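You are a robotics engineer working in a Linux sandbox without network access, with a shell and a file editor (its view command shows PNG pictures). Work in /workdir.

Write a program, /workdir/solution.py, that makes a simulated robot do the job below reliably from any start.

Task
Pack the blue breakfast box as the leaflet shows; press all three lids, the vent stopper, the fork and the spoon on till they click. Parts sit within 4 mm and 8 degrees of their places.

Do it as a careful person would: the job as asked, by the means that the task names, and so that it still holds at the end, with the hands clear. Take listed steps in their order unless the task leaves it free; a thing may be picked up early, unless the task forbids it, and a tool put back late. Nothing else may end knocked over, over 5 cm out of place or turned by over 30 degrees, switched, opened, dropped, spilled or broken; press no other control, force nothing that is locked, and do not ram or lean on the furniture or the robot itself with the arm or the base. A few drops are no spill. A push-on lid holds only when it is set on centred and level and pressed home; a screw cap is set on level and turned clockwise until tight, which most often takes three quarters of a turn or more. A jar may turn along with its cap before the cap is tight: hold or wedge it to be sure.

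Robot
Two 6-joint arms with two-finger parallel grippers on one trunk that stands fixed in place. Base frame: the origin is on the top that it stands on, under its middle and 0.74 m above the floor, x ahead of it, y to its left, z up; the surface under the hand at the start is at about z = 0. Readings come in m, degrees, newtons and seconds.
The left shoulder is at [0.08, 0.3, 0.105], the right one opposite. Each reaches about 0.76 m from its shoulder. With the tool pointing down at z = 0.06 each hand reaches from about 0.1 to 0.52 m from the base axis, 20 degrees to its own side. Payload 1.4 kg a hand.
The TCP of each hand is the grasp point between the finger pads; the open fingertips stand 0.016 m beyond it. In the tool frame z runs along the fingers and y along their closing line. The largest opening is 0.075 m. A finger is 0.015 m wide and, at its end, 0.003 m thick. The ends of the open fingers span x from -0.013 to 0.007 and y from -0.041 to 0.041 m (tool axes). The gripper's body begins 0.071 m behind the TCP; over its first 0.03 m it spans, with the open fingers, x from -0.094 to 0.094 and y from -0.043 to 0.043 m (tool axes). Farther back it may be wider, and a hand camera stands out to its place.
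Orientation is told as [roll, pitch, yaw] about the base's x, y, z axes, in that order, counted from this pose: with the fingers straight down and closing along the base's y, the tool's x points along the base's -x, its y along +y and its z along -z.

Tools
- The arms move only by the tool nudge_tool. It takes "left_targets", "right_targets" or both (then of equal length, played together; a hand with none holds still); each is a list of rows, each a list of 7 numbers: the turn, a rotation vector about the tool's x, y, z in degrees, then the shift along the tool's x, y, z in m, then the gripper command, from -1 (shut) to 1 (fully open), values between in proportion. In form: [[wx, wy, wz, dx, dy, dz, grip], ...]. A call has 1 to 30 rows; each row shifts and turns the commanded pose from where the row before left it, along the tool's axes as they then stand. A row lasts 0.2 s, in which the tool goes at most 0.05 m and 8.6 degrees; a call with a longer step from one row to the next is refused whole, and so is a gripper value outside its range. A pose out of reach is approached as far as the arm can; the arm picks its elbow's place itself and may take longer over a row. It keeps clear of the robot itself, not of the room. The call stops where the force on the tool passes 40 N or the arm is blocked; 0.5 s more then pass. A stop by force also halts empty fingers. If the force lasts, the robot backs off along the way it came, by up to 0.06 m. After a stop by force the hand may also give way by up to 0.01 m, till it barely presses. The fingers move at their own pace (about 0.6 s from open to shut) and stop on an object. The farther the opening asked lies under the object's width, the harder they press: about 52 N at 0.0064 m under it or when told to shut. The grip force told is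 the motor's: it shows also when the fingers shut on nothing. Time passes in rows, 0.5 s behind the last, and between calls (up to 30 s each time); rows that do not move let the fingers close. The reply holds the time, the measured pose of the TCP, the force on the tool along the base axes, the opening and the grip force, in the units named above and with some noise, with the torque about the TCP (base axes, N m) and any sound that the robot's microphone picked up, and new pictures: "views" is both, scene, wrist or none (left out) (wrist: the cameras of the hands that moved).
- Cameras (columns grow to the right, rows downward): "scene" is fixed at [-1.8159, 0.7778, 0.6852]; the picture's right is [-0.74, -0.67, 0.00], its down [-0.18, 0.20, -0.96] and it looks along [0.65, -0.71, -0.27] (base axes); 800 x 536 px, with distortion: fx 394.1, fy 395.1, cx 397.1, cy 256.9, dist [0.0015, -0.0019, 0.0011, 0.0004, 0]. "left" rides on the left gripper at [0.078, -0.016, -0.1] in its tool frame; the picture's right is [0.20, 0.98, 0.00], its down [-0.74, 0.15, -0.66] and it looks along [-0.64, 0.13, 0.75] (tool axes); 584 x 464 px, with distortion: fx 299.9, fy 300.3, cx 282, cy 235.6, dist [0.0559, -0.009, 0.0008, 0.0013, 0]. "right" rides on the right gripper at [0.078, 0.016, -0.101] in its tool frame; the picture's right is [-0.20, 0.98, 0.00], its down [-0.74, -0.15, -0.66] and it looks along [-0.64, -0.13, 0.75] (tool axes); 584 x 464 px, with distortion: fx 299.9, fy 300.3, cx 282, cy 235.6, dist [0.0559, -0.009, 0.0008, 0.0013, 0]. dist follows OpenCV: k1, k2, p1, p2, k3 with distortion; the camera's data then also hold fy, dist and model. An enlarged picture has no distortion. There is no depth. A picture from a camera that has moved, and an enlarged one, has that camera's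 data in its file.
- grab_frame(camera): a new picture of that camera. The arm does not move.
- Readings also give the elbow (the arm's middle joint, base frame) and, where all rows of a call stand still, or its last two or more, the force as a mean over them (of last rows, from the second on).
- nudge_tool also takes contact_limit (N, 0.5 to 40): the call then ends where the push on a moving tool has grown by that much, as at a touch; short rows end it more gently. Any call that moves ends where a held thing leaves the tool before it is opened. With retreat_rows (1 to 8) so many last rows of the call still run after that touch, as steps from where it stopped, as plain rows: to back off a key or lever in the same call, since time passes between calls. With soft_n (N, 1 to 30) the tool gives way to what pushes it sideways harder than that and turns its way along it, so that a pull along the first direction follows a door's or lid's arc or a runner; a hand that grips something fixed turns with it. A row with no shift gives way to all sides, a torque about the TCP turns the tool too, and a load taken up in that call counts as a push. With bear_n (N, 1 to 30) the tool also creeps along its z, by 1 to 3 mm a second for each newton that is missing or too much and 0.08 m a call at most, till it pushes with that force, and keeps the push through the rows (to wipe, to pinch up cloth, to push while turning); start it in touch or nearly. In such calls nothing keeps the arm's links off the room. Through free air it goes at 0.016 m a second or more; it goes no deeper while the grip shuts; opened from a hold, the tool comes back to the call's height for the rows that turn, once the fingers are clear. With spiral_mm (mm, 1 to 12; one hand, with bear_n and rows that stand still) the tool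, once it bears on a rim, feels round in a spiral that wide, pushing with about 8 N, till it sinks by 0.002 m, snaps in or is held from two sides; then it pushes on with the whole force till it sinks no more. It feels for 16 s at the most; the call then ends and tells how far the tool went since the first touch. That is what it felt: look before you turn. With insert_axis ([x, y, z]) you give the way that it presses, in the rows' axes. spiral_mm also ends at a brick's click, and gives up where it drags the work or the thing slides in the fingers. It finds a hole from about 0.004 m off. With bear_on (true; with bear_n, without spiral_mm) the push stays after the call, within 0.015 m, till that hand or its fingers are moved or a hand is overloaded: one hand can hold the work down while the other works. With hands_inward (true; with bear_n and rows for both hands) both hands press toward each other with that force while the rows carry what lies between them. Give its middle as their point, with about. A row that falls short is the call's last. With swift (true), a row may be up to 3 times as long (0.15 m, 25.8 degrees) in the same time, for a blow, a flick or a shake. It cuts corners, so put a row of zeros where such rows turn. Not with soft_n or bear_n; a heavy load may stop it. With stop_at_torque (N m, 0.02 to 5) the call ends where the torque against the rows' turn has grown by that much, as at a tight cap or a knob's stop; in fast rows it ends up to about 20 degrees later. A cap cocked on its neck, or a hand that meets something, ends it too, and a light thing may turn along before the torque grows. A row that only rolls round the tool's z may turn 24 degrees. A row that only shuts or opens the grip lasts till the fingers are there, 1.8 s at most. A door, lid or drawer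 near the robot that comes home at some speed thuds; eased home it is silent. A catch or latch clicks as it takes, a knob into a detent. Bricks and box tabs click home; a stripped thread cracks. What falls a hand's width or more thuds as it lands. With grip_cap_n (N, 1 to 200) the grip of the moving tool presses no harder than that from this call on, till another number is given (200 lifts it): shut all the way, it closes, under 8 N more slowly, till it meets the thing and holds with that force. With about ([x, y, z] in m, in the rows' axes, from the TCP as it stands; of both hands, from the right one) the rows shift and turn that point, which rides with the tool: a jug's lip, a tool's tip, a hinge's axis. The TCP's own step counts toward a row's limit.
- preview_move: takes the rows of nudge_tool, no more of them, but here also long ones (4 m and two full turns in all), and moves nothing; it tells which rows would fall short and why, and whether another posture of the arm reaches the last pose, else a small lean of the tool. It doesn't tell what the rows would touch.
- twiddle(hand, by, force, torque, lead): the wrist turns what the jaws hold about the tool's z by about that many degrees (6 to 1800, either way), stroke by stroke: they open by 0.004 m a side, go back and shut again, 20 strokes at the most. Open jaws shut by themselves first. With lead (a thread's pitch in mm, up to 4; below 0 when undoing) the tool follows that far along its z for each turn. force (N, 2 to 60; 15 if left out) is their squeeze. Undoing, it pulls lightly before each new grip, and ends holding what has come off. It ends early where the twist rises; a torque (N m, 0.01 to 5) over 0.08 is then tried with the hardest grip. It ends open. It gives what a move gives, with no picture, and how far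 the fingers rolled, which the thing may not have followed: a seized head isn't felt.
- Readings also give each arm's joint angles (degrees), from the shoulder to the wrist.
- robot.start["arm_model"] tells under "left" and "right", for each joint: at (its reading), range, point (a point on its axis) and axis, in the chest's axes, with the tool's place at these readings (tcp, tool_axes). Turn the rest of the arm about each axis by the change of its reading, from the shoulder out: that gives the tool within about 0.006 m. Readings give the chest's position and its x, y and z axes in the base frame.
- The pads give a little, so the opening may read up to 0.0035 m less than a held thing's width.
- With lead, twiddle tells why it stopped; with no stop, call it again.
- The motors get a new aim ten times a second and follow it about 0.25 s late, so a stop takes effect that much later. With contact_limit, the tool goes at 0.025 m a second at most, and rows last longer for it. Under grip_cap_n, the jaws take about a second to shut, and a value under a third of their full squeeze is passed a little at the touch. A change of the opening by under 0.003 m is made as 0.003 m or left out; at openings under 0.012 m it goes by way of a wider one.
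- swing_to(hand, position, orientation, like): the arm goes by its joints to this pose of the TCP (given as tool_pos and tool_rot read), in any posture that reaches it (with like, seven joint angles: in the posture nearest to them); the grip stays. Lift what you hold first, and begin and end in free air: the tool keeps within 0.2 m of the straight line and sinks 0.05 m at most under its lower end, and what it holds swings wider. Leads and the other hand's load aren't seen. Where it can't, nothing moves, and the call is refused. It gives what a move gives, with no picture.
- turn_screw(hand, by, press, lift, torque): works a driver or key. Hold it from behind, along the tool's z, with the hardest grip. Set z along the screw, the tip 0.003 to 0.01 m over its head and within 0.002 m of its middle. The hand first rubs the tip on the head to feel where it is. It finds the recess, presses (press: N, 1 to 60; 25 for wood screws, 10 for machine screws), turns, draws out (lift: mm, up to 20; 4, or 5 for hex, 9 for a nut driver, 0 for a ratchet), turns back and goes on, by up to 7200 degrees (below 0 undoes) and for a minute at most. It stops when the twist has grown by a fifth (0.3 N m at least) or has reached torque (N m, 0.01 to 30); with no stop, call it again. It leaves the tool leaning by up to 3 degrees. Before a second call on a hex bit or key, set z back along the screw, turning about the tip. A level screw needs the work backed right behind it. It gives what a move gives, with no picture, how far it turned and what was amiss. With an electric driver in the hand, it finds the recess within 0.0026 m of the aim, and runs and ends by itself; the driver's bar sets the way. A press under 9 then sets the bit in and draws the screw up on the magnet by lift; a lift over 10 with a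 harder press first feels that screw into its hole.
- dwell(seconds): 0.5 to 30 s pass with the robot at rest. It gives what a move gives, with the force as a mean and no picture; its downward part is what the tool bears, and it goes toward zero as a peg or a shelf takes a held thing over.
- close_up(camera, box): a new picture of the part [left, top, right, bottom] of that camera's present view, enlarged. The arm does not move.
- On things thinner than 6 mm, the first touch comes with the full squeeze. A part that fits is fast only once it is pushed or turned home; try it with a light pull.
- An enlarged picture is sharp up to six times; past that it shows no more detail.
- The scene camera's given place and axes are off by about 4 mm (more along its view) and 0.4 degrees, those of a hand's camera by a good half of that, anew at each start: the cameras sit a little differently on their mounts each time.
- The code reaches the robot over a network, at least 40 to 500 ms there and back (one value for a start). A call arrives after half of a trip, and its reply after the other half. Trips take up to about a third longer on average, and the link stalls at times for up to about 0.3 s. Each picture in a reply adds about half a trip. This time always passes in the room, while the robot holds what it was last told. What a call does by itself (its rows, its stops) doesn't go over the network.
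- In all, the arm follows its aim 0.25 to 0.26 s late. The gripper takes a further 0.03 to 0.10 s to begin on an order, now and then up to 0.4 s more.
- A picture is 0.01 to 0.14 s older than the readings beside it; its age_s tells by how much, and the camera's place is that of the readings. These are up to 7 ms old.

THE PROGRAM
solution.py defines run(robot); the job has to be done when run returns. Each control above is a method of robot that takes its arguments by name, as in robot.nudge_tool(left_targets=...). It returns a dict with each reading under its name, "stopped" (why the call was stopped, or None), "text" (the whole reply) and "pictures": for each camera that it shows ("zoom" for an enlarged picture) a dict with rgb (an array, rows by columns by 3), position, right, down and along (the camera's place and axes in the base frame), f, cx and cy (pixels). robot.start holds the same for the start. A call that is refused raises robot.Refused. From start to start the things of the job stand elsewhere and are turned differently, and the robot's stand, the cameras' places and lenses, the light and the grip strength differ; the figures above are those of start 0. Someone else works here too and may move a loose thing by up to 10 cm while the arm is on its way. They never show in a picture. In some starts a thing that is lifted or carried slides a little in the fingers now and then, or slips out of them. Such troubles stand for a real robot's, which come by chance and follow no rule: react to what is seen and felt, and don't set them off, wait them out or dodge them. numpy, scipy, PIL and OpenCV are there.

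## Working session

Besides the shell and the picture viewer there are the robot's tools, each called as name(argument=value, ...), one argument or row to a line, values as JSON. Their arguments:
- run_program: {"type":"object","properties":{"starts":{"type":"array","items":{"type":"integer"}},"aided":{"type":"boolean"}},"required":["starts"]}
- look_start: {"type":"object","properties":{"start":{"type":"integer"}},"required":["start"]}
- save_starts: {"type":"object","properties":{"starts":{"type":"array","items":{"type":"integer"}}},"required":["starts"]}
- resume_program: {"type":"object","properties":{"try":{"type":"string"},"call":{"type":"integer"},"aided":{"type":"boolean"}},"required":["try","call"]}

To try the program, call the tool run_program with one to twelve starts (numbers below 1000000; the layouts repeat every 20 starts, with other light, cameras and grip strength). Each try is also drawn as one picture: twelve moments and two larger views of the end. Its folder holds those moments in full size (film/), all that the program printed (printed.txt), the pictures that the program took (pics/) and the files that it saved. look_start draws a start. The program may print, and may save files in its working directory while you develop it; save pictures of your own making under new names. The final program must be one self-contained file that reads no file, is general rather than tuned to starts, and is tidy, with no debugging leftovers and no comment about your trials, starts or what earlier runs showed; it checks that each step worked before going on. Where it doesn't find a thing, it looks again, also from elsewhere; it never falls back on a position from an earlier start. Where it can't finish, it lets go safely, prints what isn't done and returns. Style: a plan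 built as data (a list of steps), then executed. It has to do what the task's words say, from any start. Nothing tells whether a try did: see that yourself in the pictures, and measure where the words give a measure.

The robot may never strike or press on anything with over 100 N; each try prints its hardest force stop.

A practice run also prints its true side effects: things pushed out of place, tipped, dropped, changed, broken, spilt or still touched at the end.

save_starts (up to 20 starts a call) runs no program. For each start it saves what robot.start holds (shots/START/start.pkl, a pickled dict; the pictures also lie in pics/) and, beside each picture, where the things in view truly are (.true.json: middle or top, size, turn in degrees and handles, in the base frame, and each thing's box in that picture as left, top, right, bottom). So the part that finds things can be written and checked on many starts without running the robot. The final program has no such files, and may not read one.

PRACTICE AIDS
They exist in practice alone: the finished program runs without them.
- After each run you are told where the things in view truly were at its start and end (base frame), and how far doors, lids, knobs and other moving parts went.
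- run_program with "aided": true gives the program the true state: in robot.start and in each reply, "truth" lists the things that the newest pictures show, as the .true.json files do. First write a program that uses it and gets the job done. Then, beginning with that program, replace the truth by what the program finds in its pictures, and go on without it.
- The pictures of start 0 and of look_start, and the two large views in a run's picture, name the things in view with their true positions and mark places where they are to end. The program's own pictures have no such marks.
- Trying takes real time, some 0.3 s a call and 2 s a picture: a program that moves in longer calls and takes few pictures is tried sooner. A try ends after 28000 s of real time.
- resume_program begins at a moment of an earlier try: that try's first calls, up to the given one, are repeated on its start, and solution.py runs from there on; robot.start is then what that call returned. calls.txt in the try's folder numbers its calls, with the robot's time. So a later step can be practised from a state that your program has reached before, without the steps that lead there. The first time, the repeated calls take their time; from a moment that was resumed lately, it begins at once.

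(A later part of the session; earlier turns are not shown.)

```bash
cd /workdir; cat src/j_skills.py
```

```text
# -------------------------------------------------------------------- skills

SURVEY = np.radians([(8, 16, 83, 79, -33, 97), (7, -33, 125, 79, -36, 90), (-30, -24, 127, 75, -36, 87),
                     (-86, -48, 129, 73, -40, 91), (-25, -45, 127, 69, 36, -98), (-14, 6, 80, 79, 39, -93),
                     (22, -6, 87, 80, 36, -85), (108, -47, 128, 66, 36, -100)])
PARK = np.radians([65, -3, 85, 84, 0, 0])
TIPS = shift(z=16 * MM)
FIRM = np.r_[np.array([0.5, 3, 0.5]) * DEG, np.array([2, 0.7, 1.5]) * MM]
SLID = np.r_[np.array([0.7, 10, 0.7]) * DEG, np.array([6, 0.7, 6]) * MM]


def note(*words):
    pass


def corners(shape, T):
    return apply(T, block(*zip(shape.low, shape.high)))


def stray(shape, T, seat):
    """How far a part at T is off its seat: the most that any of its corners is aside, and its height."""
    turned = inverse(seat) @ T
    off = corners(shape, turned) - corners(shape, np.eye(4)) if shape.radius > 0.035 else turned[None, :3, 3]
    return norm(off[:, :2]).max(), off[:, 2].mean()


class Packer:

    def __init__(self, robot):
        self.arms = [Arm(robot, hand) for hand in MIRROR]
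        self.world = World(THINGS)

    def other(self, arm):
        return self.arms[arm is self.arms[0]]

    def obstacles(self, arm):
        return self.world.shapes(arm.held) + self.other(arm).shapes()

    def travel(self, arm, q, alone=True):
        """Moves an arm to a posture, as a rule after parking the other one."""
        if arm.margin(q) < -10 * DEG:
            raise Setback('a pose is out of reach')
        if alone:
            self.park(self.other(arm))
        if np.abs(q - arm.q).max() > 1 * DEG:
            stopped = arm.follow(arm.route(q, self.obstacles(arm)))
            if stopped:
                arm.rise(HOVER / 2)
                raise Setback(stopped)
        if alone and norm(arm.tool[:3, 3] - arm.model.tool(q)[:3, 3]) > 25 * MM:
            raise Setback('the arm fell short')

    def park(self, arm):
        if np.abs(PARK * MIRROR[arm.hand] - arm.q).max() > 5 * DEG:
            self.travel(arm, PARK * MIRROR[arm.hand], alone=False)

    def survey(self):
        sets = []
        for arm in self.arms:
            sets.append([])
            for q in SURVEY * MIRROR[arm.hand]:
                arm.follow(np.linspace(arm.q, q, int(np.abs(q - arm.q).max() / 0.1) + 2)[1:])
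                sets[-1].append(arm.look())
        calibrate(sets)
        self.world.fixtures = [(POLE, self.arms[0].model.foot)] + [
            (FOOT, arm.model.foot @ shift(*arm.model.chain.base[:2])) for arm in self.arms]
        self.world.survey(sum(sets, []))

    def vantages(self, arm, point, slant, distance, avoid=(), demerit=None):
        """Up to three postures from which the arm's camera sees the point at about this slant and distance, best first."""
        q, cameras = arm.stances
        away = cameras[:, :3, 3] - point
        local = -np.einsum('nji,nj->ni', cameras[:, :3, :3], away)
        aside = norm((local[:, :2] / local[:, 2:].clip(1e-3) - [0, -0.42]) / [0.3, 0.17])
        cost = (aside ** 4 + ((np.arccos(unit(away)[:, 2]) - slant) / (12 * DEG)) ** 2
                + (3 * np.log(norm(away) / distance)) ** 2 + 0.5 * np.abs(q - arm.q).max(1))
        other = self.other(arm).shapes() + list(avoid)
        cost += 12 * ramp(cdist(cameras[:, :3, 3], [apply(T, shape.middle)[0] for shape, T in other]).min(1), 0.28, 0.15)
        best = np.argsort(cost)[:200 if demerit else 60]
        room = np.minimum(gaps(arm.skin(q[best], OPEN), self.world.shapes(), 0.05) + 0.03,
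                          gaps(arm.skin(q[best], OPEN), other, 0.08, table=False))
        found = []
        for _, i in sorted((cost[i] + 40 * (0.08 - gap) + (demerit(cameras[i, :3, 3]) if demerit else 0), i)
                           for i, gap in zip(best, room) if gap > 0.05):
            if len(found) < 3 and all(norm(away[i] - away[j]) > 0.1 for j in found):
                found.append(i)
        return list(q[found])

    def guess(self, thing, slack=3.0):
        tilted = lean_of(thing.pose) > 2 * DEG and not thing.parent
        return Guess(thing.kind.shape, self.world.tint(thing, thing.pose), thing.pose, doubt(4 if tilted else 0.3, slack, slack, 1))

    def accept(self, thing, guess):
        """Takes a measured pose over if the fit was good; gives its match, or else 0."""
        note('sight', thing.name, twist(shift(*-thing.middle) @ guess.pose @ inverse(thing.pose) @ shift(*thing.middle)), guess)
        good = merit(guess) > 0.3 and (guess.match > 0.55 or guess.shape.radius < 0.1)
        if good and thing.kind.shape.radius > 0.1:
            self.world.move(thing, guess.pose)
        elif good:
            thing.pose = guess.pose
        return good * guess.match

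    def sight(self, thing, views, slacks=(3, 10)):
        """Measures a thing near where it should be, farther out if it fits badly there; gives 0 if it is not there."""
        guesses = []
        for slack in slacks:
            if not guesses or guesses[-1].match < 0.92:
                guesses.append(self.guess(thing, slack))
                fit(views, guesses[-1:], self.world.screens(thing), min(slack + 2, thing.kind.reach) * MM)
        return self.accept(thing, max(guesses, key=lambda guess: merit(guess) + 0.03 * (guess is guesses[0])))

    def examine(self, thing):
        """Looks at a part closely from several sides, to tell how it lies; tells whether it is there."""
        arm = min((arm for arm in self.arms if not arm.held), key=lambda arm: norm(arm.model.chain.base - thing.middle))
        arm.opening, views, screens = OPEN, [], self.world.screens(thing)

        def demerit(eye):
            hidden = any(shape.hides(apply(inverse(T), eye)[0], apply(inverse(T), thing.middle), 5 * MM)[0] for shape, T in screens)
            return 10 * hidden + sum(8 * (unit(eye - thing.middle) @ unit(v.eye - thing.middle)) ** 6 for v in views)

        for _ in range(3):
            for q in self.vantages(arm, thing.middle, 45 * DEG, 0.22, demerit=demerit)[:1]:
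                self.travel(arm, q)
                views.append(arm.look(corners(thing.kind.shape, thing.pose)))
        guess = self.world.orient(thing, views)
        if merit(guess) > 0.35:
            thing.pose, thing.doubtful = guess.pose, False
        return not thing.doubtful

    def find(self, thing):
        """Looks for a thing that is not where it was, from more and more places."""
        note('find', thing.name)
        views, refuted = [], []
        last = np.r_[(0.3, 0) if thing.pose is None else thing.middle[:2], 0.02]
        arms = sorted((arm for arm in self.arms if not arm.held), key=lambda arm: norm(arm.model.chain.base - last))
        rounds = [(arms[0], last)] + [(arm, None) for arm in arms] + [
            (arm, np.array([x, y * MIRROR[arm.hand][0], 0.02])) for arm in arms for x, y in product((0.15, 0.4), (0.05, 0.45))]
        for arm, point in rounds:
            arm.opening = OPEN
            for q in SURVEY * MIRROR[arm.hand] if point is None else self.vantages(arm, point, 20 * DEG, 0.3):
                self.travel(arm, q)
                views.append(arm.look())
                before = [(t, t.pose) for t in self.world.family(thing)]
                while len(views) > 1 and self.world.search([thing], views, refuted):
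                    note('found', thing.pose[:3, 3] * 1000, lean_of(thing.pose) / DEG)
                    thing.doubtful = len(before) == 1 and bool(thing.kind.grips[UPRIGHT])
                    if not thing.doubtful or self.examine(thing):
                        thing.lost = False
                        return
                    refuted.append(thing.middle)
                    thing.pose = before[0][1]
        raise DeadEnd(f'the {thing.name} is not to be seen')

    def allows(self, arm, T):
        """Asks the robot about a tool pose that is close to its own body."""
        if min(berth(arm, T)) > 0.2:
            return True
        self.park(self.other(arm))
        return arm.allows(T)

    def plan(self, thing, goals, rise, failed, direct=True):
        planner = Planner(self.world, self.arms, thing, goals, rise)
        for carry in failed:
            planner.avoid(carry)
        carry = planner.choose(self.allows, direct)
        note('carry', thing.name, carry and (carry.arm.hand, round(float(carry.cost), 1), 'relay' * carry.relay, *(int(np.arccos(-(T @ carry.hold)[2, 2]) / DEG + 0.5) for T in (carry.start, carry.seat))))
        return carry

    def pick(self, carry, thing):
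        """Closes in on a part, sighting it on the way, and grips it."""
        arm, box = carry.arm, self.world['box']
        marks = [thing.parent.base] if thing.parent else [thing]
        if not thing.parent and self.world.over_box(thing.middle) and not self.world['box lid'].parent:
            marks.insert(0, box)
        arm.opening, thing.pose = OPEN, carry.start
        top = max(apply(t.pose, t.kind.shape.corners)[:, 2].max() for t in [thing] + marks)
        clear = top - (thing.pose @ carry.hold @ TIPS)[2, 3] + 10 * MM
        hover = max(HOVER * ramp((thing.pose @ carry.hold)[2, 0], -0.8, -0.4), clear + 15 * MM)
        self.travel(arm, arm.model.joints(arm.above(thing.pose @ carry.hold, hover)))
        for low in (False, True):
            view = arm.look()
            for mark in marks:
                if not self.sight(mark, [view]):
                    arm.rise(HOVER * low)
                    mark.lost = True
                    raise Setback(f'the {mark.name} is not where it was')
            arm.opening = arm.roomiest(thing.pose @ carry.hold, carry.width, self.world.shapes(thing))
            if not low:
                arm.plumb(shift(z=clear) @ thing.pose @ carry.hold, 8 * MM)
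        left = arm.lower(thing.pose @ carry.hold, clear - 6 * MM)
        note('down', left * 1000, twist(inverse(thing.pose @ carry.hold) @ arm.tool))
        if left > 4 * MM:
            arm.rise(HOVER)
            raise Setback(f'the fingers did not get round the {thing.name}')
        for _ in range(2):
            arm.grip(0, grip_cap_n=thing.kind.squeeze)
        if not arm.grips(thing.kind, carry.width):
            arm.grip(max(arm.reading('width') + 5 * MM, carry.width + 2 * PLAY))
            arm.rise(HOVER)
            thing.lost, thing.parent = True, None
            raise Setback(f'the {thing.name} is not in the hand')
        arm.held, arm.in_hand, arm.gripped, thing.parent = thing, inverse(carry.hold), carry.width, None
        arm.in_hand[[0, 2], 3] = (inverse(arm.tool) @ thing.pose)[[0, 2], 3]

    def let_go(self, arm, rise):
        thing, arm.held = arm.held, None
        thing.pose = arm.tool @ arm.in_hand
        arm.grip(arm.roomiest(arm.tool, arm.gripped, self.world.shapes(thing)))
        arm.rise(rise)

    def post_watcher(self, arm, T):
        """Puts the other hand's camera where it sees the held part from a new side, with the tool at T."""
        watcher, shape = self.other(arm), arm.held.kind.shape
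        points = apply(T @ arm.in_hand, shape.points[::1 + len(shape.points) // 60])
        middle, hand = points.mean(0), hand_shapes(T, arm.gripped) + [(BRACKET, T)]
        own = unit((T @ arm.model.mount)[:3, 3] - middle)

        def demerit(eye):
            hidden = np.any([part.hides(apply(inverse(at), eye)[0], apply(inverse(at), points), 3 * MM * (part is PALM)) for part, at in hand], axis=0)
            return 8 * hidden.mean() + 4 * (unit(eye - middle) @ own).clip(0) ** 4

        for q in self.vantages(watcher, middle, (40 if shape is BOX_LID else 55) * DEG, 0.38, arm.shapes(arm.model.joints(T)), demerit)[:1]:
            watcher.opening = OPEN
            self.travel(watcher, q, alone=False)
            return watcher

    def watch(self, watcher, mark, *others):
        """The watcher's view, set right by a mark whose pose is known; None if the mark does not show."""
        holder = self.other(watcher)
        view = watcher.look(np.vstack([corners(t.kind.shape, t.pose) for t in (mark, *others)]))
        view.load = [(shape, T) for shape, T in holder.shapes() if shape is not holder.held.kind.shape]
        fits = []
        for aside in (0, 8 * MM, -8 * MM):
            if all(guess.match < 0.85 for guess, _ in fits):
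                guess, moved = self.guess(mark, 0.1), copy(view)
                guess.doubt /= 5
                moved.place(view.camera @ shift(y=aside))
                fit([moved], [guess], self.world.screens(mark), (8 if aside else 15) * MM, [moved])
                fits.append((guess, moved))
        guess, moved = max(fits, key=lambda pair: merit(pair[0]))
        note('watcher', mark.name, twist(shift(*-mark.middle) @ moved.camera @ inverse(view.camera) @ shift(*mark.middle)), *[g for g, _ in fits])
        return moved if guess.match > 0.55 and merit(guess) > 0.4 else None

    def peek(self, arm, base, watcher):
        """Draws the held part away for a moment; gives the pose of what it hid, as seen from the watcher."""
        q = arm.q
        self.travel(arm, arm.lifted(q, 0.7), alone=False)
        view = watcher and self.watch(watcher, base)
        base.lost = not view
        if base.lost:
            raise Setback(f'the {base.name} is not where it was')
        self.travel(arm, q, alone=False)
        return inverse(view.camera) @ base.pose

    def measure_held(self, arm, views, others, free):
        """Fits the held part, along with other guesses; a part that is not free is taken to be in the hand as it was."""
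        thing, tool = arm.held, views[0].tool
        screens = [(shape, T) for shape, T in self.world.screens(thing) if all(shape is not g.shape for g in others)]
        shape = sandwich(round(arm.reading('width') / MM + 0.5)) if thing.kind.shape is SANDWICH else thing.kind.shape
        held = Guess(shape, self.world.tint(thing, thing.pose), tool @ arm.in_hand, FIRM if free else FIRM / 5, tool)
        fit(views, others + [held], screens, (5 if free else 3) * MM, views[1:])
        note('held', thing.name, twist(inverse(tool) @ held.pose @ inverse(arm.in_hand)), held)
        if free and held.match < 0.85:
            slides = [Guess(held.shape, held.colour, tool @ shift(z=z * MM) @ spin(1, angle * DEG) @ arm.in_hand, SLID, tool)
                      for z, angle in product((3, 10), (-10, 0, 10))]
            for slid in slides:
                fit(views, [slid], screens + [(g.shape, g.pose) for g in others], 6 * MM)
            held = max([held] + slides, key=lambda guess: merit(guess) + 0.1 * (guess is held))
            note('slid?', twist(inverse(tool) @ held.pose @ inverse(arm.in_hand)), held)
        if merit(held) > 0.35:
            thing.pose, arm.in_hand = held.pose, inverse(tool) @ held.pose

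    def line_up(self, arm, parent, watcher, hidden, free):
        """Measures the held part and what it goes to, with both cameras; tells whether that is still there.

        hidden is the pose from peek, if the part hides what it goes to.
        """
        thing, base, views = arm.held, parent.base, [arm.look()]
        if hidden is None:
            self.sight(base, views)
            views += filter(None, [watcher and self.watch(watcher, base, thing)])
            fixed = self.guess(base)
            self.measure_held(arm, views, [fixed], free)
            base.lost = not self.accept(base, fixed)
        else:
            self.measure_held(arm, views, [], free)
            views += filter(None, [self.watch(watcher, thing)])
            if len(views) > 1:
                self.measure_held(arm, views, [], False)
                self.world.move(base, views[1].camera @ hidden)
        if free and parent is not base and not base.lost:
            self.sight(parent, views, [1])
            note('onto', ('truth', parent, parent.pose, self.world['box']))
        note('at', ('truth', thing, thing.pose, self.world['box']))
        return not base.lost

    def put(self, carry, step):
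        """Brings the held part over its seat, lowers it, presses it home if it clicks, and lets go; tells whether it went in."""
        arm, thing, parent = carry.arm, carry.arm.held, self.world[step.into]
        clear, meet, seat = step.clear * MM, step.meet * MM, inverse(parent.pose) @ carry.seat

        def above(height=0):
            return shift(z=height) @ parent.pose @ seat @ inverse(arm.in_hand)

        def look(free):
            if not self.line_up(arm, parent, watcher, hidden, free):
                arm.rise(clear + 30 * MM - arm.height_over(above()))
                raise Setback(f'the {parent.base.name} is not where it was')

        self.travel(arm, arm.model.joints(above(clear + 15 * MM)))
        watcher = self.post_watcher(arm, above(meet))
        arm.snapped = False
        for _ in range(3):
            hidden = self.peek(arm, parent, watcher) if thing.kind.shape is BOX_LID else None
            look(True)
            arm.lower(above(meet + 9 * MM), clear - meet - 6 * MM)
            look(meet > 0)
            arm.lower(above(), meet + 6 * MM, meet + 3 * MM)
            self.line_up(arm, parent, watcher, hidden, False)
            parent.base.lost = False
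            aside, high = stray(thing.kind.shape, thing.pose, parent.pose @ seat)
            note('down', aside * 1000, high * 1000, arm.height_over(above()) * 1000)
            if step.clicks and not arm.snapped and aside < 2.5 * MM and high < meet + 2.5 * MM:
                arm.press()
                note('pressed', arm.snapped, twist(inverse(above()) @ arm.tool))
            if arm.snapped if step.clicks else aside < 4 * MM and high < 3.5 * MM:
                self.let_go(arm, clear + 10 * MM)
                thing.join(parent, step.pose)
                return True
            arm.rise(clear + 15 * MM - high)
        return False

    def set_down(self, carry):
        arm, thing = carry.arm, carry.arm.held
        self.travel(arm, arm.model.joints(arm.above(carry.seat @ inverse(arm.in_hand), HOVER * 0.75)))
        arm.lower(carry.seat @ inverse(arm.in_hand), 5 * MM)
        self.let_go(arm, HOVER)
        thing.pose, thing.doubtful = carry.seat, lean_of(carry.start) > 30 * DEG

    def inspect(self, thing):
        """Looks down on a part that was put in, until it matches well; gives the seat nearest to it."""
        base, sightings = thing.base, []
        arm = min(self.arms, key=lambda arm: norm(arm.model.chain.base - thing.middle) + norm(arm.tool[:3, 3] - thing.middle) / 4)
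        self.park(self.other(arm))
        arm.opening = OPEN
        for q in self.vantages(arm, thing.middle, 5 * DEG, 0.23):
            self.travel(arm, q)
            views = [arm.look()]
            if not self.sight(base, views):
                continue
            if base is thing:
                return thing.pose
            seat = min(alike(thing.kind, base.pose @ thing.seat), key=lambda T: norm(rotvec(inverse(T) @ thing.pose)))
            thing.pose = shift(*(thing.pose - seat)[:2, 3]) @ seat
            if match := self.sight(thing, views):
                note('seated', twist(inverse(seat) @ thing.pose), ('truth', thing, thing.pose, self.world['box']))
                sightings.append((match, inverse(base.pose) @ thing.pose, inverse(base.pose) @ seat))
                if match > 0.85:
                    break
        if not sightings:
            thing.lost, thing.parent = True, None
            raise Setback(f'the {thing.name} is not in its place')
        thing.pose, seat = base.pose @ max(sightings, key=lambda sighting: sighting[0])[1:]
        return seat

    def adjust(self, thing, seat, failed):
        """Takes a part that is a little off its seat and shifts it there; tells whether there was room for that."""
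        carry = self.plan(thing, alike(thing.kind, seat), HOVER, failed)
        if not carry:
            return False
        arm, parent = carry.arm, thing.parent
        offset = inverse(thing.pose) @ seat
        offset = shift(*offset[:2, 3]) @ spin(2, yaw_of(offset) * bool(thing.kind.period))
        offset = inverse(carry.start) @ thing.pose @ offset @ inverse(thing.pose) @ carry.start
        self.pick(carry, thing)
        goal = thing.pose @ offset @ inverse(arm.in_hand)
        arm.rise(4 * MM)
        arm.lower(goal, 2.5 * MM)
        self.let_go(arm, HOVER)
        thing.parent = parent
        return True

    def in_place(self, step, failed):
        """Whether a part that was put in is where it belongs; if not, it is shifted there."""
        thing = self.world[step.part]
        seat = self.inspect(thing)
        off = twist(inverse(seat) @ thing.pose)
        aside, askew = norm(off[3:5]), abs(off[2]) * bool(thing.kind.period)
        if aside < step.play * MM and askew < 4 * DEG:
            return True
        if not step.loose:
            thing.parent = None
        elif not self.adjust(thing, seat, failed):
            if aside < 4 * MM and askew < 8 * DEG:
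                return True
            raise DeadEnd(f'there is no room to shift the {thing.name}')
        return False

    def do(self, step):
        """Carries out a step, trying again after setbacks."""
        thing, parent = self.world[step.part], self.world[step.into]
        failed, refused = [], False
        for _ in range(16):
            carry = None
            try:
                for other in self.world.things.values():
                    if other.lost:
                        self.find(other)
                held = any(arm.held for arm in self.arms)
                goals, rise = alike(thing.kind, parent.pose @ step.pose), (step.clear + 15) * MM
                aside, high = min(stray(thing.kind.shape, thing.pose, goal) for goal in goals)
                if step.loose and not step.clicks and not held and aside < 10 * MM and abs(high) < 3 * MM:
                    thing.join(parent, step.pose)
                if thing.parent:
                    if self.in_place(step, failed):
                        return
                    continue
                if thing.doubtful and not held and not self.examine(thing):
                    thing.lost = True
                    continue
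                carry = refused and held and self.plan(thing, goals, rise, failed, False) or self.plan(thing, goals, rise, failed)
                if not carry:
                    raise DeadEnd(f'no hand can take the {thing.name} to its place')
                if not held:
                    self.pick(carry, thing)
                    carry.arm.rise(HOVER)
                if carry.relay:
                    self.set_down(carry)
                    thing.doubtful |= refused
                refused = not carry.relay and not self.put(carry, step)
            except Setback as setback:
                note('setback', setback)
                if carry and not thing.lost and not carry.arm.held:
                    failed.append(carry)
        raise DeadEnd(f'the {thing.name} does not go into its place')

    def finish(self):
        """Lays down what a hand still holds, and takes the hands away."""
        for arm in sorted(self.arms, key=lambda arm: not arm.held):
            try:
                if arm.held:
                    carry = self.plan(arm.held, arm.held.pose[None], HOVER, [], False)
                    if carry:
                        self.set_down(carry)
                    else:
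                        arm.lower(shift(z=-arm.height_over(np.eye(4))) @ arm.tool)
                        self.let_go(arm, HOVER)
                self.park(arm)
            except Setback as setback:
                print(f'The {arm.hand} arm could not be put away: {setback}.')
```

```bash
cd /workdir; cat src/d_parts.py src/k_plan.py src/i_holds.py
```

```text
def slab(length, width, radius, low, high, steps=4):
    return prism(ring(length, width, radius, 0, steps=steps), low, high)


def plate(length):
    """A divider's plate, with its chamfered corners."""
    side = ((length / 2 - 2, 0), (length / 2, 2), (length / 2, 43.6), (length / 2 - 2, 45.6))
    return np.array([(x, sign * y, z) for x in (-1.5, 1.5) for sign in (1, -1) for y, z in side])


@cache
def sandwich(width):
    return Shape([np.vstack([slab(96.8, width, 5, 1.5, 29.5, 2), slab(93.8, width - 3, 4, 0, 31, 2)])], smooth=True)


def mirrored(*solids):
    """The solids and their mirror images in y."""
    return [np.array(solid, float) * [1, side, 1] for solid in solids for side in (1, -1)]


def cuts(*levels):
    """A finger's solids from its (z, back, thickness) levels."""
    faces = [block((back, 7), (0, thickness), [z]) for z, back, thickness in levels]
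    return [np.vstack(pair) for pair in zip(faces, faces[1:])]


FINGER = cuts((16, -6, 3), (-15, -33, 8.5), (-38, -54, 20), (-44, -76, 24), (-60, -98, 36), (-85, -98, 45))
FINGERS = [Shape([solid * [1, side, 1] for solid in FINGER]) for side in (1, -1)]
PALM = Shape([block((-92, 10), (-60, 60), (-100, -65))], spacing=8)
BRACKET = Shape([block((-75, 98), (-43, 43), (-125, -85)), block((-80, -5), (-38, 38), (-205, -125))], spacing=10)
LINK = Shape([lathe((80, 0), (80, 130), steps=8)], spacing=50)
TIP = np.vstack([block((-5.6, 5.55), (37.5, 40.25), [14.75]), block((-27.6, 5.8), (37.6, 44.5), [-10.25])])
FINGERTIPS = Shape(mirrored(TIP), spacing=1.0, keep=lambda a, b: max(a[2], b[2]) > 0)


def hand_shapes(tool, opening):
    return [(FINGERS[0], tool @ shift(y=opening / 2)), (FINGERS[1], tool @ shift(y=-opening / 2)), (PALM, tool)]


BOX = Shape([block((-93, 93), (-59, 59), (0, 4)), block((93.2, 95.6), (-56, 56), (0, 56)),
             block((-95.6, -93.2), (-56, 56), (0, 56)), block((89.5, 94), (-5.5, 5.5), (0, 52)),
             *mirrored(block((-90, 90), (59.2, 61.6), (0, 56)), block((14.5, 25.5), (55.5, 60), (0, 52)),
                       *(prism([(88 * s, 59.2), (90 * s, 61.6), (95.6 * s, 56), (93.2 * s, 54)], 0, 56) for s in (1, -1)))],
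            outline=[slab(191.2, 123.2, 8, 14, 56)], loops=[ring(186.4, 118.4, 5.6, 56)], spacing=4,
            keep=lambda a, b: max(a[2], b[2]) > 50)
LONG_DIVIDER = Shape([plate(116), *mirrored(block((0, 5.5), (2, 5), (0, 45)))], outline=[plate(116)])
SHORT_DIVIDER = Shape([plate(70)])
POT = Shape([lathe((38.2, 0), (42.1, 2), (42.3, 35.8))], loops=[oval(38, 38, 35.8)])
POT_LID = Shape([lathe((48.3, 0), (48.3, 9.5), (47.8, 10.1), (46.8, 10.3))], loops=[oval(43.5, 43.5, 0)])
SANDWICH = sandwich(43.3)
FORK_PRINT = np.array([(-68.5, -3.3), (19, -3.3), (35.2, -12.2), (42, -12.2), (42, 12.2), (35.2, 12.2), (19, 3.3), (-68.5, 3.3)])
LID_PLATE = slab(199.1, 131.3, 8.5, 0, 11.1)
BOX_LID = Shape([LID_PLATE, bar((-30, 30), (-6, 6), (10, 31), 1),
                 *mirrored(*(block((x - 3, x + 3), (33.7, 52.3), (11, 22)) for x in (-57, 12)))], outline=[LID_PLATE],
                loops=[oval(48.8, 29.6, 11.1, 43.9, 43), np.c_[FORK_PRINT - [0, 43], [11.1] * 8], oval(8.8, 8.8, 11.1, 74, steps=12)])
STOPPER = Shape([lathe((18.4, 5), (18.4, 15), (17.2, 16.4), (14.4, 17)), lathe((8, 0), (8, 5), steps=12)], spacing=1.5)
STEM = bar((-68.5, 20), (-6, 6), (0, 9), 0.8)
FORK = Shape([STEM, prism(np.vstack(mirrored([(19, 5, 0), (35.5, 12.2, 0), (68.5, 11, 0)])), 2.5, 6.5)],
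             smooth=True, spacing=2.5, keep=lambda a, b: min(a[0], b[0]) < 60)
SPOON = Shape([STEM, np.vstack([oval(48.5, 30, 8.5, 44), oval(48.5, 30, 7, 44), oval(29, 18, 2, 44)])], smooth=True, spacing=2.5)
BOARD = Shape([slab(300, 300, 15, 0, 10)], spacing=8, smooth=True)
LEAFLET = Shape([np.vstack([block((-96.5, 96.5), (-210, 210), [0]), block((44, 50), (-210, 210), [265])])], spacing=10)
HOLDER = Shape([block((-9, 9), (-5, 5), (0, 16))])
RAIL = Shape([block((-3, 3), (-32, 32), (-8, 0))])
POLE = Shape([lathe((120, 0), (120, 90), steps=12), lathe((90, 0), (90, 600), steps=12)], spacing=20)
FOOT = Shape([block((-45, 45), (-105, 105), (0, 22)), block((-45, 45), (-45, 45), (0, 120))], spacing=10)


UPRIGHT, ON_SIDE, ON_BACK, OVER = (0, 0, 0), (0, 90, 0), (0, -90, 0), (180, 0, 0)


@dataclass(eq=False)
class Kind:
    """What things of one kind have in common; lengths in mm and angles in degrees.

    period: the turn after which it is the same, in rad (0 if round).
    floor, level: the usual height of its underside, and the height over that at which it is looked for.
    grips: for each way that it can lie: where the fingertips go, the turn of their closing line from y, and the width there.
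    squeeze, give: the grip's most force in N, and how much narrower that makes it.
    lean: how far it may lean.
    reach: how far from a first guess its edges are looked for.
    marks: pairs of points that differ in lightness unless it is half a turn off.
    stands: the fixtures that it rests in at first.
    rolls: how far the closing line may slope.
    sure: the match below which it is looked at more closely.
    """
    shape: Shape
    period: float
    floor: float
    level: float
    grips: dict = field(default_factory=lambda: {UPRIGHT: []})
    squeeze: float = 200
    give: float = 2
    lean: float = 0.3
    reach: float = 12
    marks: tuple = ()
    stands: tuple = ()
    rolls: tuple = (0,)
    sure: float = 0.5

    @cached_property
    def rests(self):
        """Its poses on a floor, upright first."""
        rests = [turn(np.radians(side)) @ shift(z=-self.shape.middle[2]) for side in self.grips]
        return [shift(z=-apply(T, self.shape.corners)[:, 2].min()) @ T for T in rests]

    @property
    def stable(self):
        """Whether it stands on its own."""
        return np.ptp(self.shape.corners, axis=0)[:2].min() > 10 * MM

    def period_at(self, rest):
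        return self.period if abs(rest[2, 2]) > 0.5 else WHOLE

    def rest_of(self, T):
        """The number of the rest that is nearest to a pose."""
        ups = np.array([rest[2, :3] for rest in self.rests])
        return int((ups @ T[2, :3] if self.period else -np.abs(np.arccos(ups[:, 2]) - lean_of(T))).argmax())


def round_grips(width, upright, lying, over, along=0):
    """Grips across a round thing, from the height of the fingertips for each way that it lies."""
    return {UPRIGHT: [((0, 0, upright), 0, width)], ON_SIDE: [((along, 0, lying), 0, width)], OVER: [((0, 0, over), 0, width)]}


def streak(start, end, aside):
    """Points along a line, each paired with one beside it."""
    line = np.linspace(start, end, 8)
    return np.stack([line, line + aside], axis=1) * MM


HALF, WHOLE = np.pi, 2 * np.pi
SLOTS = [streak((91, 0, 25), (91, 0, 50), (0, aside, 0)) for aside in (14, -14)] + [
    streak((20, y, 25), (20, y, 50), (aside, 0, 0)) for y in (-57, 57) for aside in (14, -14)]
RIBS = [streak((3.5, y, 45), (5, y, 45), (0, 4 * y, 0)) for y in (-3.5, 3.5)]
PRINTS = [streak((30, 43, 11), (58, 43, 11), (0, -21, 0)), streak((72, 0, 11), (76, 0, 11), (0, 12, 0))]
CUTLERY_GRIPS = {UPRIGHT: [((-20, 0, z), 0, 12) for z in (0, 3)]}
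RAILS = [(RAIL, shift(x * MM)) for x in (-55, 15)]
KINDS = {
    'leaflet': Kind(LEAFLET, HALF, 0, 0, reach=25),
    'board': Kind(BOARD, HALF / 2, 0, 10),
    'box': Kind(BOX, WHOLE, 0, 40, marks=SLOTS),
    'long divider': Kind(LONG_DIVIDER, WHOLE, 10, 45, {UPRIGHT: [((0, y, 31), 90, 3) for y in (-22, 22)]}, reach=3, marks=RIBS,
                         stands=[(HOLDER, shift(y=y * MM)) for y in (-35, 35)]),
    'short divider': Kind(SHORT_DIVIDER, HALF, 10, 45, {UPRIGHT: [((0, y, 31), 90, 3) for y in (0, -10, 10)]}, reach=3,
                          stands=[(HOLDER, shift(y=y * MM)) for y in (-21, 21)]),
    'pot': Kind(POT, 0, 5, 20, round_grips(41, 23, 16, 20), 10, lean=8, sure=0.85),
    'pot lid': Kind(POT_LID, 0, 5, 7, round_grips(48, 3.5, 19, 3.5), lean=8, sure=0.8),
    'sandwich': Kind(SANDWICH, HALF, 5, 25, {UPRIGHT: [((x, 0, 21), 0, 43) for x in (0, -10, 10)]}, 2, 7, lean=8,
                     rolls=(0, -8, 8, -16, 16)),
    'box lid': Kind(BOX_LID, WHOLE, 8, 10, {UPRIGHT: [((0, 0, 15), 0, 12)]}, lean=4, marks=PRINTS),
    'stopper': Kind(STOPPER, 0, 2, 12, round_grips(18, 8, 4.5, 4, 2.5), lean=8, reach=8, sure=1),
    'fork': Kind(FORK, WHOLE, 18, 5, CUTLERY_GRIPS, lean=1, stands=RAILS),
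    'spoon': Kind(SPOON, WHOLE, 18, 5, CUTLERY_GRIPS, lean=1, stands=RAILS),
}


# ---------------------------------------------------------------------- plan

@dataclass
class Step:
    """Seats a part in another; the seat is x, y, z in mm and a turn in degrees.

    clear, meet: how far above its seat it is clear of everything, and first meets what takes it, in mm.
    play: how far aside it may be seen afterwards, in mm.
    loose: whether it can be shifted about afterwards.
    """
    part: str
    into: str
    seat: tuple
    clear: float
    meet: float
    play: float
    loose: bool = False
    clicks: bool = False

    @property
    def pose(self):
        return shift(*np.array(self.seat[:3]) * MM) @ spin(2, self.seat[3] * DEG)


THINGS = [
    ('leaflet', 'leaflet', 'white'), ('one board', 'board', 'grey'), ('other board', 'board', 'grey'),
    ('box', 'box', 'blue'), ('box lid', 'box lid', 'pale'),
    ('long divider', 'long divider', 'pale'), ('short divider', 'short divider', 'pale'),
    ('first sandwich', 'sandwich', 'toast'), ('second sandwich', 'sandwich', 'toast'),
    ('red pot', 'pot', 'red'), ('red pot lid', 'pot lid', 'red'),
    ('green pot', 'pot', 'green'), ('green pot lid', 'pot lid', 'green'),
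    ('stopper', 'stopper', 'orange'), ('fork', 'fork', 'orange'), ('spoon', 'spoon', 'orange'),
]

FILLING = [
    Step('long divider', 'box', (20.1, 0, 4, 0), 52, 50, 3.5),
    Step('short divider', 'box', (57.5, 0, 4, 90), 52, 50, 3.5),
    Step('red pot', 'box', (58, -30.5, 4, 0), 52, 0, 2.9, loose=True),
    Step('green pot', 'box', (58, 30.5, 4, 0), 52, 0, 2.9, loose=True),
    Step('red pot lid', 'red pot', (0, 0, 28, 0), 25, 8, 2.3, loose=True, clicks=True),
    Step('green pot lid', 'green pot', (0, 0, 28, 0), 25, 8, 2.3, loose=True, clicks=True),
    Step('first sandwich', 'box', (-37.5, -27, 5, 0), 51, 0, 2.5, loose=True),
    Step('second sandwich', 'box', (-37.5, 27, 5, 0), 51, 0, 2.5, loose=True),
]
# A step whose part is already in only checks it, and shifts it back if need be.
LAST_LOOK = [replace(step, play=3) for step in FILLING[4:7]]
CLOSING = [
    Step('box lid', 'box', (0, 0, 48.3, 0), 15, 9, 5, clicks=True),
    Step('stopper', 'box lid', (74, 0, 6, 0), 25, 5, 5, clicks=True),
    Step('fork', 'box lid', (0, -43, 15, 0), 20, 7, 5, clicks=True),
    Step('spoon', 'box lid', (0, 43, 15, 0), 20, 7, 5, clicks=True),
]
PLAN = FILLING + LAST_LOOK + CLOSING


def run(robot):
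    packer, left = Packer(robot), list(PLAN)
    try:
        packer.survey()
        while left:
            packer.do(left[0])
            left.pop(0)
    except DeadEnd as reason:
        print(f'Stopped, as {reason}. Not done:', ', '.join(dict.fromkeys(step.part for step in left)))
    packer.finish()


# ---------------------------------------------------------- choosing a hold

PITCHES = np.radians([0, -10, 10, -20, 20, -30, 30, -40, 40, -45, 45, -50, 50])
ROUND = np.arange(24) * 15 * DEG
HOVER, PLAY = 60 * MM, 3 * MM
RELAY = 1.5
OUTLINE = np.vstack([PALM.skin(40 * MM), BRACKET.corners[:8]])


@dataclass
class Carry:
    """How an arm takes a part somewhere: the part's pose before, the tool's pose on the part, and the part's pose after."""
    cost: float
    arm: Arm
    start: np.ndarray
    hold: np.ndarray
    width: float
    seat: np.ndarray
    relay: bool


@cache
def holds(kind, tipped):
    """The poses of the tool on a part, with the width and the cost of each."""
    found = []
    for rest, grips in list(zip(kind.rests, kind.grips.values()))[:None if tipped else 1]:
        for (rank, (tip, line, width)), flip, pitch, roll in product(enumerate(grips), (0, HALF), PITCHES, np.radians(kind.rolls)):
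            low_corner = shift(np.clip(pitch / (20 * DEG), -1, 1) * 4 * MM, 0, -16 * MM)
            tips = shift(*np.array(tip) * MM) @ shift(z=-abs(np.sin(roll)) * width * MM / 2) @ spin(2, line * DEG + flip)
            found.append((inverse(rest) @ tips @ DOWN @ spin(0, roll) @ spin(1, pitch) @ low_corner,
                          (width + 25 * abs(roll)) * MM, 0.1 * (rank > 0) + abs(roll) / (4 * DEG)))
    return [np.array(column) for column in zip(*found)]


def alike(kind, T):
    """The poses that are as good as T."""
    return T @ spin(2, np.arange(0, WHOLE - 0.01, kind.period) if kind.period else ROUND)


def berth(arm, tools):
    """How far the palm is from the nearer shoulder, and from the pole."""
    palm = (inverse(arm.model.foot) @ tools)[..., :3, :] @ [-0.023, 0, -0.068, 1]
    aside = norm(np.abs(palm[..., :2]) - np.abs(arm.model.chain.base[:2]))
    return np.hypot(aside, (palm[..., 2] - 0.075).clip(0)), norm(palm[..., :2])


def reach_cost(arm, tools, rise):
    """The cost of coming down on each tool pose from rise above; inf where the joints can't."""
    cost = np.full(tools.shape[:-2], np.inf)
    steep = (tools[..., 2, 2] < -0.57) & (np.abs(tools[..., 2, 1]) < 0.45)
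    tools = tools[steep]
    low, high, hover = (arm.margin(arm.model.joints(shift(z=z) @ tools)) for z in (0, rise, HOVER))
    margin, (shoulder, pole) = np.minimum(low, high), berth(arm, tools)
    awkward = ((np.arccos(np.clip(-tools[:, 2, 2], -1, 1)) / (25 * DEG)) ** 2 + 0.6 * ramp(tools[:, 2, 0], 0, -0.5)
               + 2 * ramp(margin, 12 * DEG, 0) ** 2 + (hover < 3 * DEG)
               + 3 * ramp(shoulder, 0.18, 0.135) ** 2 + 2 * ramp(pole, 0.16, 0.13))
    cost[steep] = np.where((margin > 3 * DEG) & (shoulder > 0.12), awkward, np.inf)
    return cost


def strain(arm, tools, openings, rise, shapes):
    """The cost of reaching each tool pose, and of the little room that the hand has there."""
    flat, openings = tools.reshape(-1, 4, 4), np.broadcast_to(openings, tools.shape[:-2]).ravel()
    _, first, back = np.unique(flat.reshape(-1, 16).round(4) + 0.0, axis=0, return_index=True, return_inverse=True)
    cost = reach_cost(arm, flat[first], rise)
    able = np.flatnonzero(np.isfinite(cost))
    for some in np.array_split(able, len(able) // 40 + 1) if len(able) else ():
        room = gaps(arm.skin(arm.model.joints(flat[first[some]]), openings[first[some]]), shapes, 8 * MM)
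        cost[some] += np.where(room > 0, 3 * ramp(room, 4 * MM, 0) ** 2 + 0.4 * ramp(room, 8 * MM, 4 * MM), np.inf)
    return cost[back].reshape(tools.shape[:-2])


@dataclass
class Site:
    """A place of a part, given by its alike poses, and the cost of each hold there: by arm, pose and hold."""
    ways: np.ndarray
    costs: np.ndarray

    @property
    def least(self):
        return self.costs.min(1)


class Planner:
    """Finds the best next carry of a part: to one of its goals, or else to a spot on the way there.

    A spot serves to change the arm or the hold, or to stand up a part that lies on its side.
    """

    def __init__(self, world, arms, thing, goals, rise):
        self.world, self.arms, self.thing = world, arms, thing
        self.tipped = thing.kind.rest_of(thing.pose) > 0
        self.holds, self.widths, self.ranks = holds(thing.kind, self.tipped)
        self.holder = next((arm for arm in arms if arm.held), None)
        if self.holder:
            self.holds = np.vstack([self.holds, [inverse(self.holder.in_hand)]])
            self.widths, self.ranks = np.r_[self.widths, self.holder.gripped], np.r_[self.ranks, 0]
        self.start = self.in_hand() if self.holder else self.at_rest()
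        self.goal = self.site(goals, (1 - thing.kind.give / 4) * MM, rise, world.shapes(thing))
        upward = (goals[:, None] @ self.holds)[..., 2, :3]
        self.goal.costs += np.where(upward[..., 0] < -0.55, np.inf, 3 * ramp(upward[..., 2], -0.82, -0.7))

    def site(self, ways, play, rise, shapes, extra=0.0):
        tools = ways[:, None] @ self.holds
        extra += self.ranks + 4 * (headroom(self.world.clutter * CLUTTER, apply(tools, OUTLINE)) < 0)
        return Site(ways, np.array([strain(arm, tools, self.widths + 2 * play, rise, shapes) + extra for arm in self.arms]))

    def in_hand(self):
        costs = np.full((len(self.arms), 1, len(self.holds)), np.inf)
        costs[self.arms.index(self.holder), 0, -1] = 0
        return Site(self.thing.pose[None], costs)

    def at_rest(self):
        thing, world = self.thing, self.world
        site = self.site(alike(thing.kind, thing.pose), *((MM, HOVER) if world.over_box(thing.middle, 0) else (PLAY, HOVER / 2)), world.shapes())
        jaws = np.array([(x, y, z) for x in (-5 * MM, 5 * MM) for y in np.linspace(-0.5, 0.5, 25) for z in (0, 15 * MM)])
        jaws = apply(site.ways[:, None] @ self.holds, jaws * np.array([(1, width, 1) for width in self.widths])[:, None])
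        caught = gaps(np.concatenate(jaws), world.screens(thing, thing.parent), 1 * MM, table=False) < 0
        site.costs[:, caught.reshape(jaws.shape[:2])] = np.inf
        return site

    def avoid(self, carry):
        """Makes picks like that of a failed carry cost more."""
        apart = inverse(carry.start @ carry.hold) @ self.start.ways[:, None] @ self.holds
        angles = np.arccos(np.clip((np.trace(apart, axis1=2, axis2=3) - 2) / 2, -1, 1))
        self.start.costs[self.arms.index(carry.arm)] += 2.5 * ramp(angles, 90 * DEG, 0) * (norm(apart[..., :3, 3]) < 0.05)

    def spread(self, first, spots):
        """The cost of getting to each spot, by way of others, from a site; both are given by the costs of their holds."""
        held = first
        for _ in range(1 + 2 * self.tipped):
            there = (spots + held).min((1, 2)) + RELAY
            held = np.minimum(first, (spots + there[:, None, None]).min(0))
        return there

    def detour(self, T):
        """The cost of how far a spot lies out of the way."""
        start, goal, spot = self.thing.pose[:2, 3], self.goal.ways[0, :2, 3], T[..., :2, 3]
        return norm(spot - start) + norm(spot - goal) - norm(goal - start)

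    def spots(self):
        """The most promising sites for setting the part down."""
        thing, kind, relief = self.thing, self.thing.kind, self.world.relief(self.thing)
        poses, rough = [], []
        for rest in range(len(kind.rests) if self.tipped and not kind.period else 1):
            free = self.world.spots(thing, kind.rests[rest])
            free = free[np.argsort(norm(free[:, :2, 3] - self.goal.ways[0, :2, 3]))[:600 + 1200 * self.tipped]]
            poses.append(free[np.random.default_rng(0).permutation(len(free))[:150]])
            tools = np.array([alike(kind, T)[::1 if kind.period else 2] for T in poses[-1]])[:, :, None] @ self.holds
            tools[tools[..., 2, 2] < 0] *= (headroom(relief, apply(tools[tools[..., 2, 2] < 0], OUTLINE)) > 2 * MM)[:, None, None]
            extra = self.ranks + self.detour(poses[-1])[:, None]
            rough.append(np.stack([reach_cost(arm, tools, HOVER).min(1) + extra for arm in self.arms], axis=1))
        through = sum(self.spread(end.least, np.vstack(rough)) for end in (self.start, self.goal))
        chosen = [some[i] for some, costs in zip(poses, np.split(through, np.cumsum([len(p) for p in poses])))
                  for i in np.argsort(costs)[:6] if np.isfinite(costs[i])]
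        return [self.site(alike(kind, T), PLAY, HOVER, self.world.shapes(thing), self.detour(T)) for T in chosen]

    def choose(self, allows, direct=True):
        """The best carry whose two ends the robot allows, if there is one."""
        ends, spots = [self.goal] * direct, None
        while True:
            handy = (self.start.least + self.goal.least).min() < self.start.least.min() + self.goal.least.min() + 2 * RELAY
            if spots is None and not (direct and handy) and not self.thing.parent and self.thing.kind.stable:
                spots = self.spots()
                ends += spots
            if not ends:
                return None
            onward = np.r_[[0] * direct, self.spread(self.goal.least, np.array([s.least for s in spots])) if spots else []]
            totals = np.array([self.start.least + end.least + cost for end, cost in zip(ends, onward)])
            if not np.isfinite(totals.min()):
                return None
            end, arm, hold = np.unravel_index(totals.argmin(), totals.shape)
            poses = []
            for site in (self.start, ends[end]):
                way = site.costs[arm, :, hold].argmin()
                tool = site.ways[way] @ self.holds[hold]
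                if not (site is self.start and self.holder or allows(self.arms[arm], tool)):
                    site.costs[arm][np.abs(site.ways[:, None] @ self.holds - tool).max((2, 3)) < 0.1] = np.inf
                    break
                poses.append(site.ways[way])
            else:
                return Carry(totals.min(), self.arms[arm], poses[0], self.holds[hold], self.widths[hold], poses[1], ends[end] is not self.goal)
```

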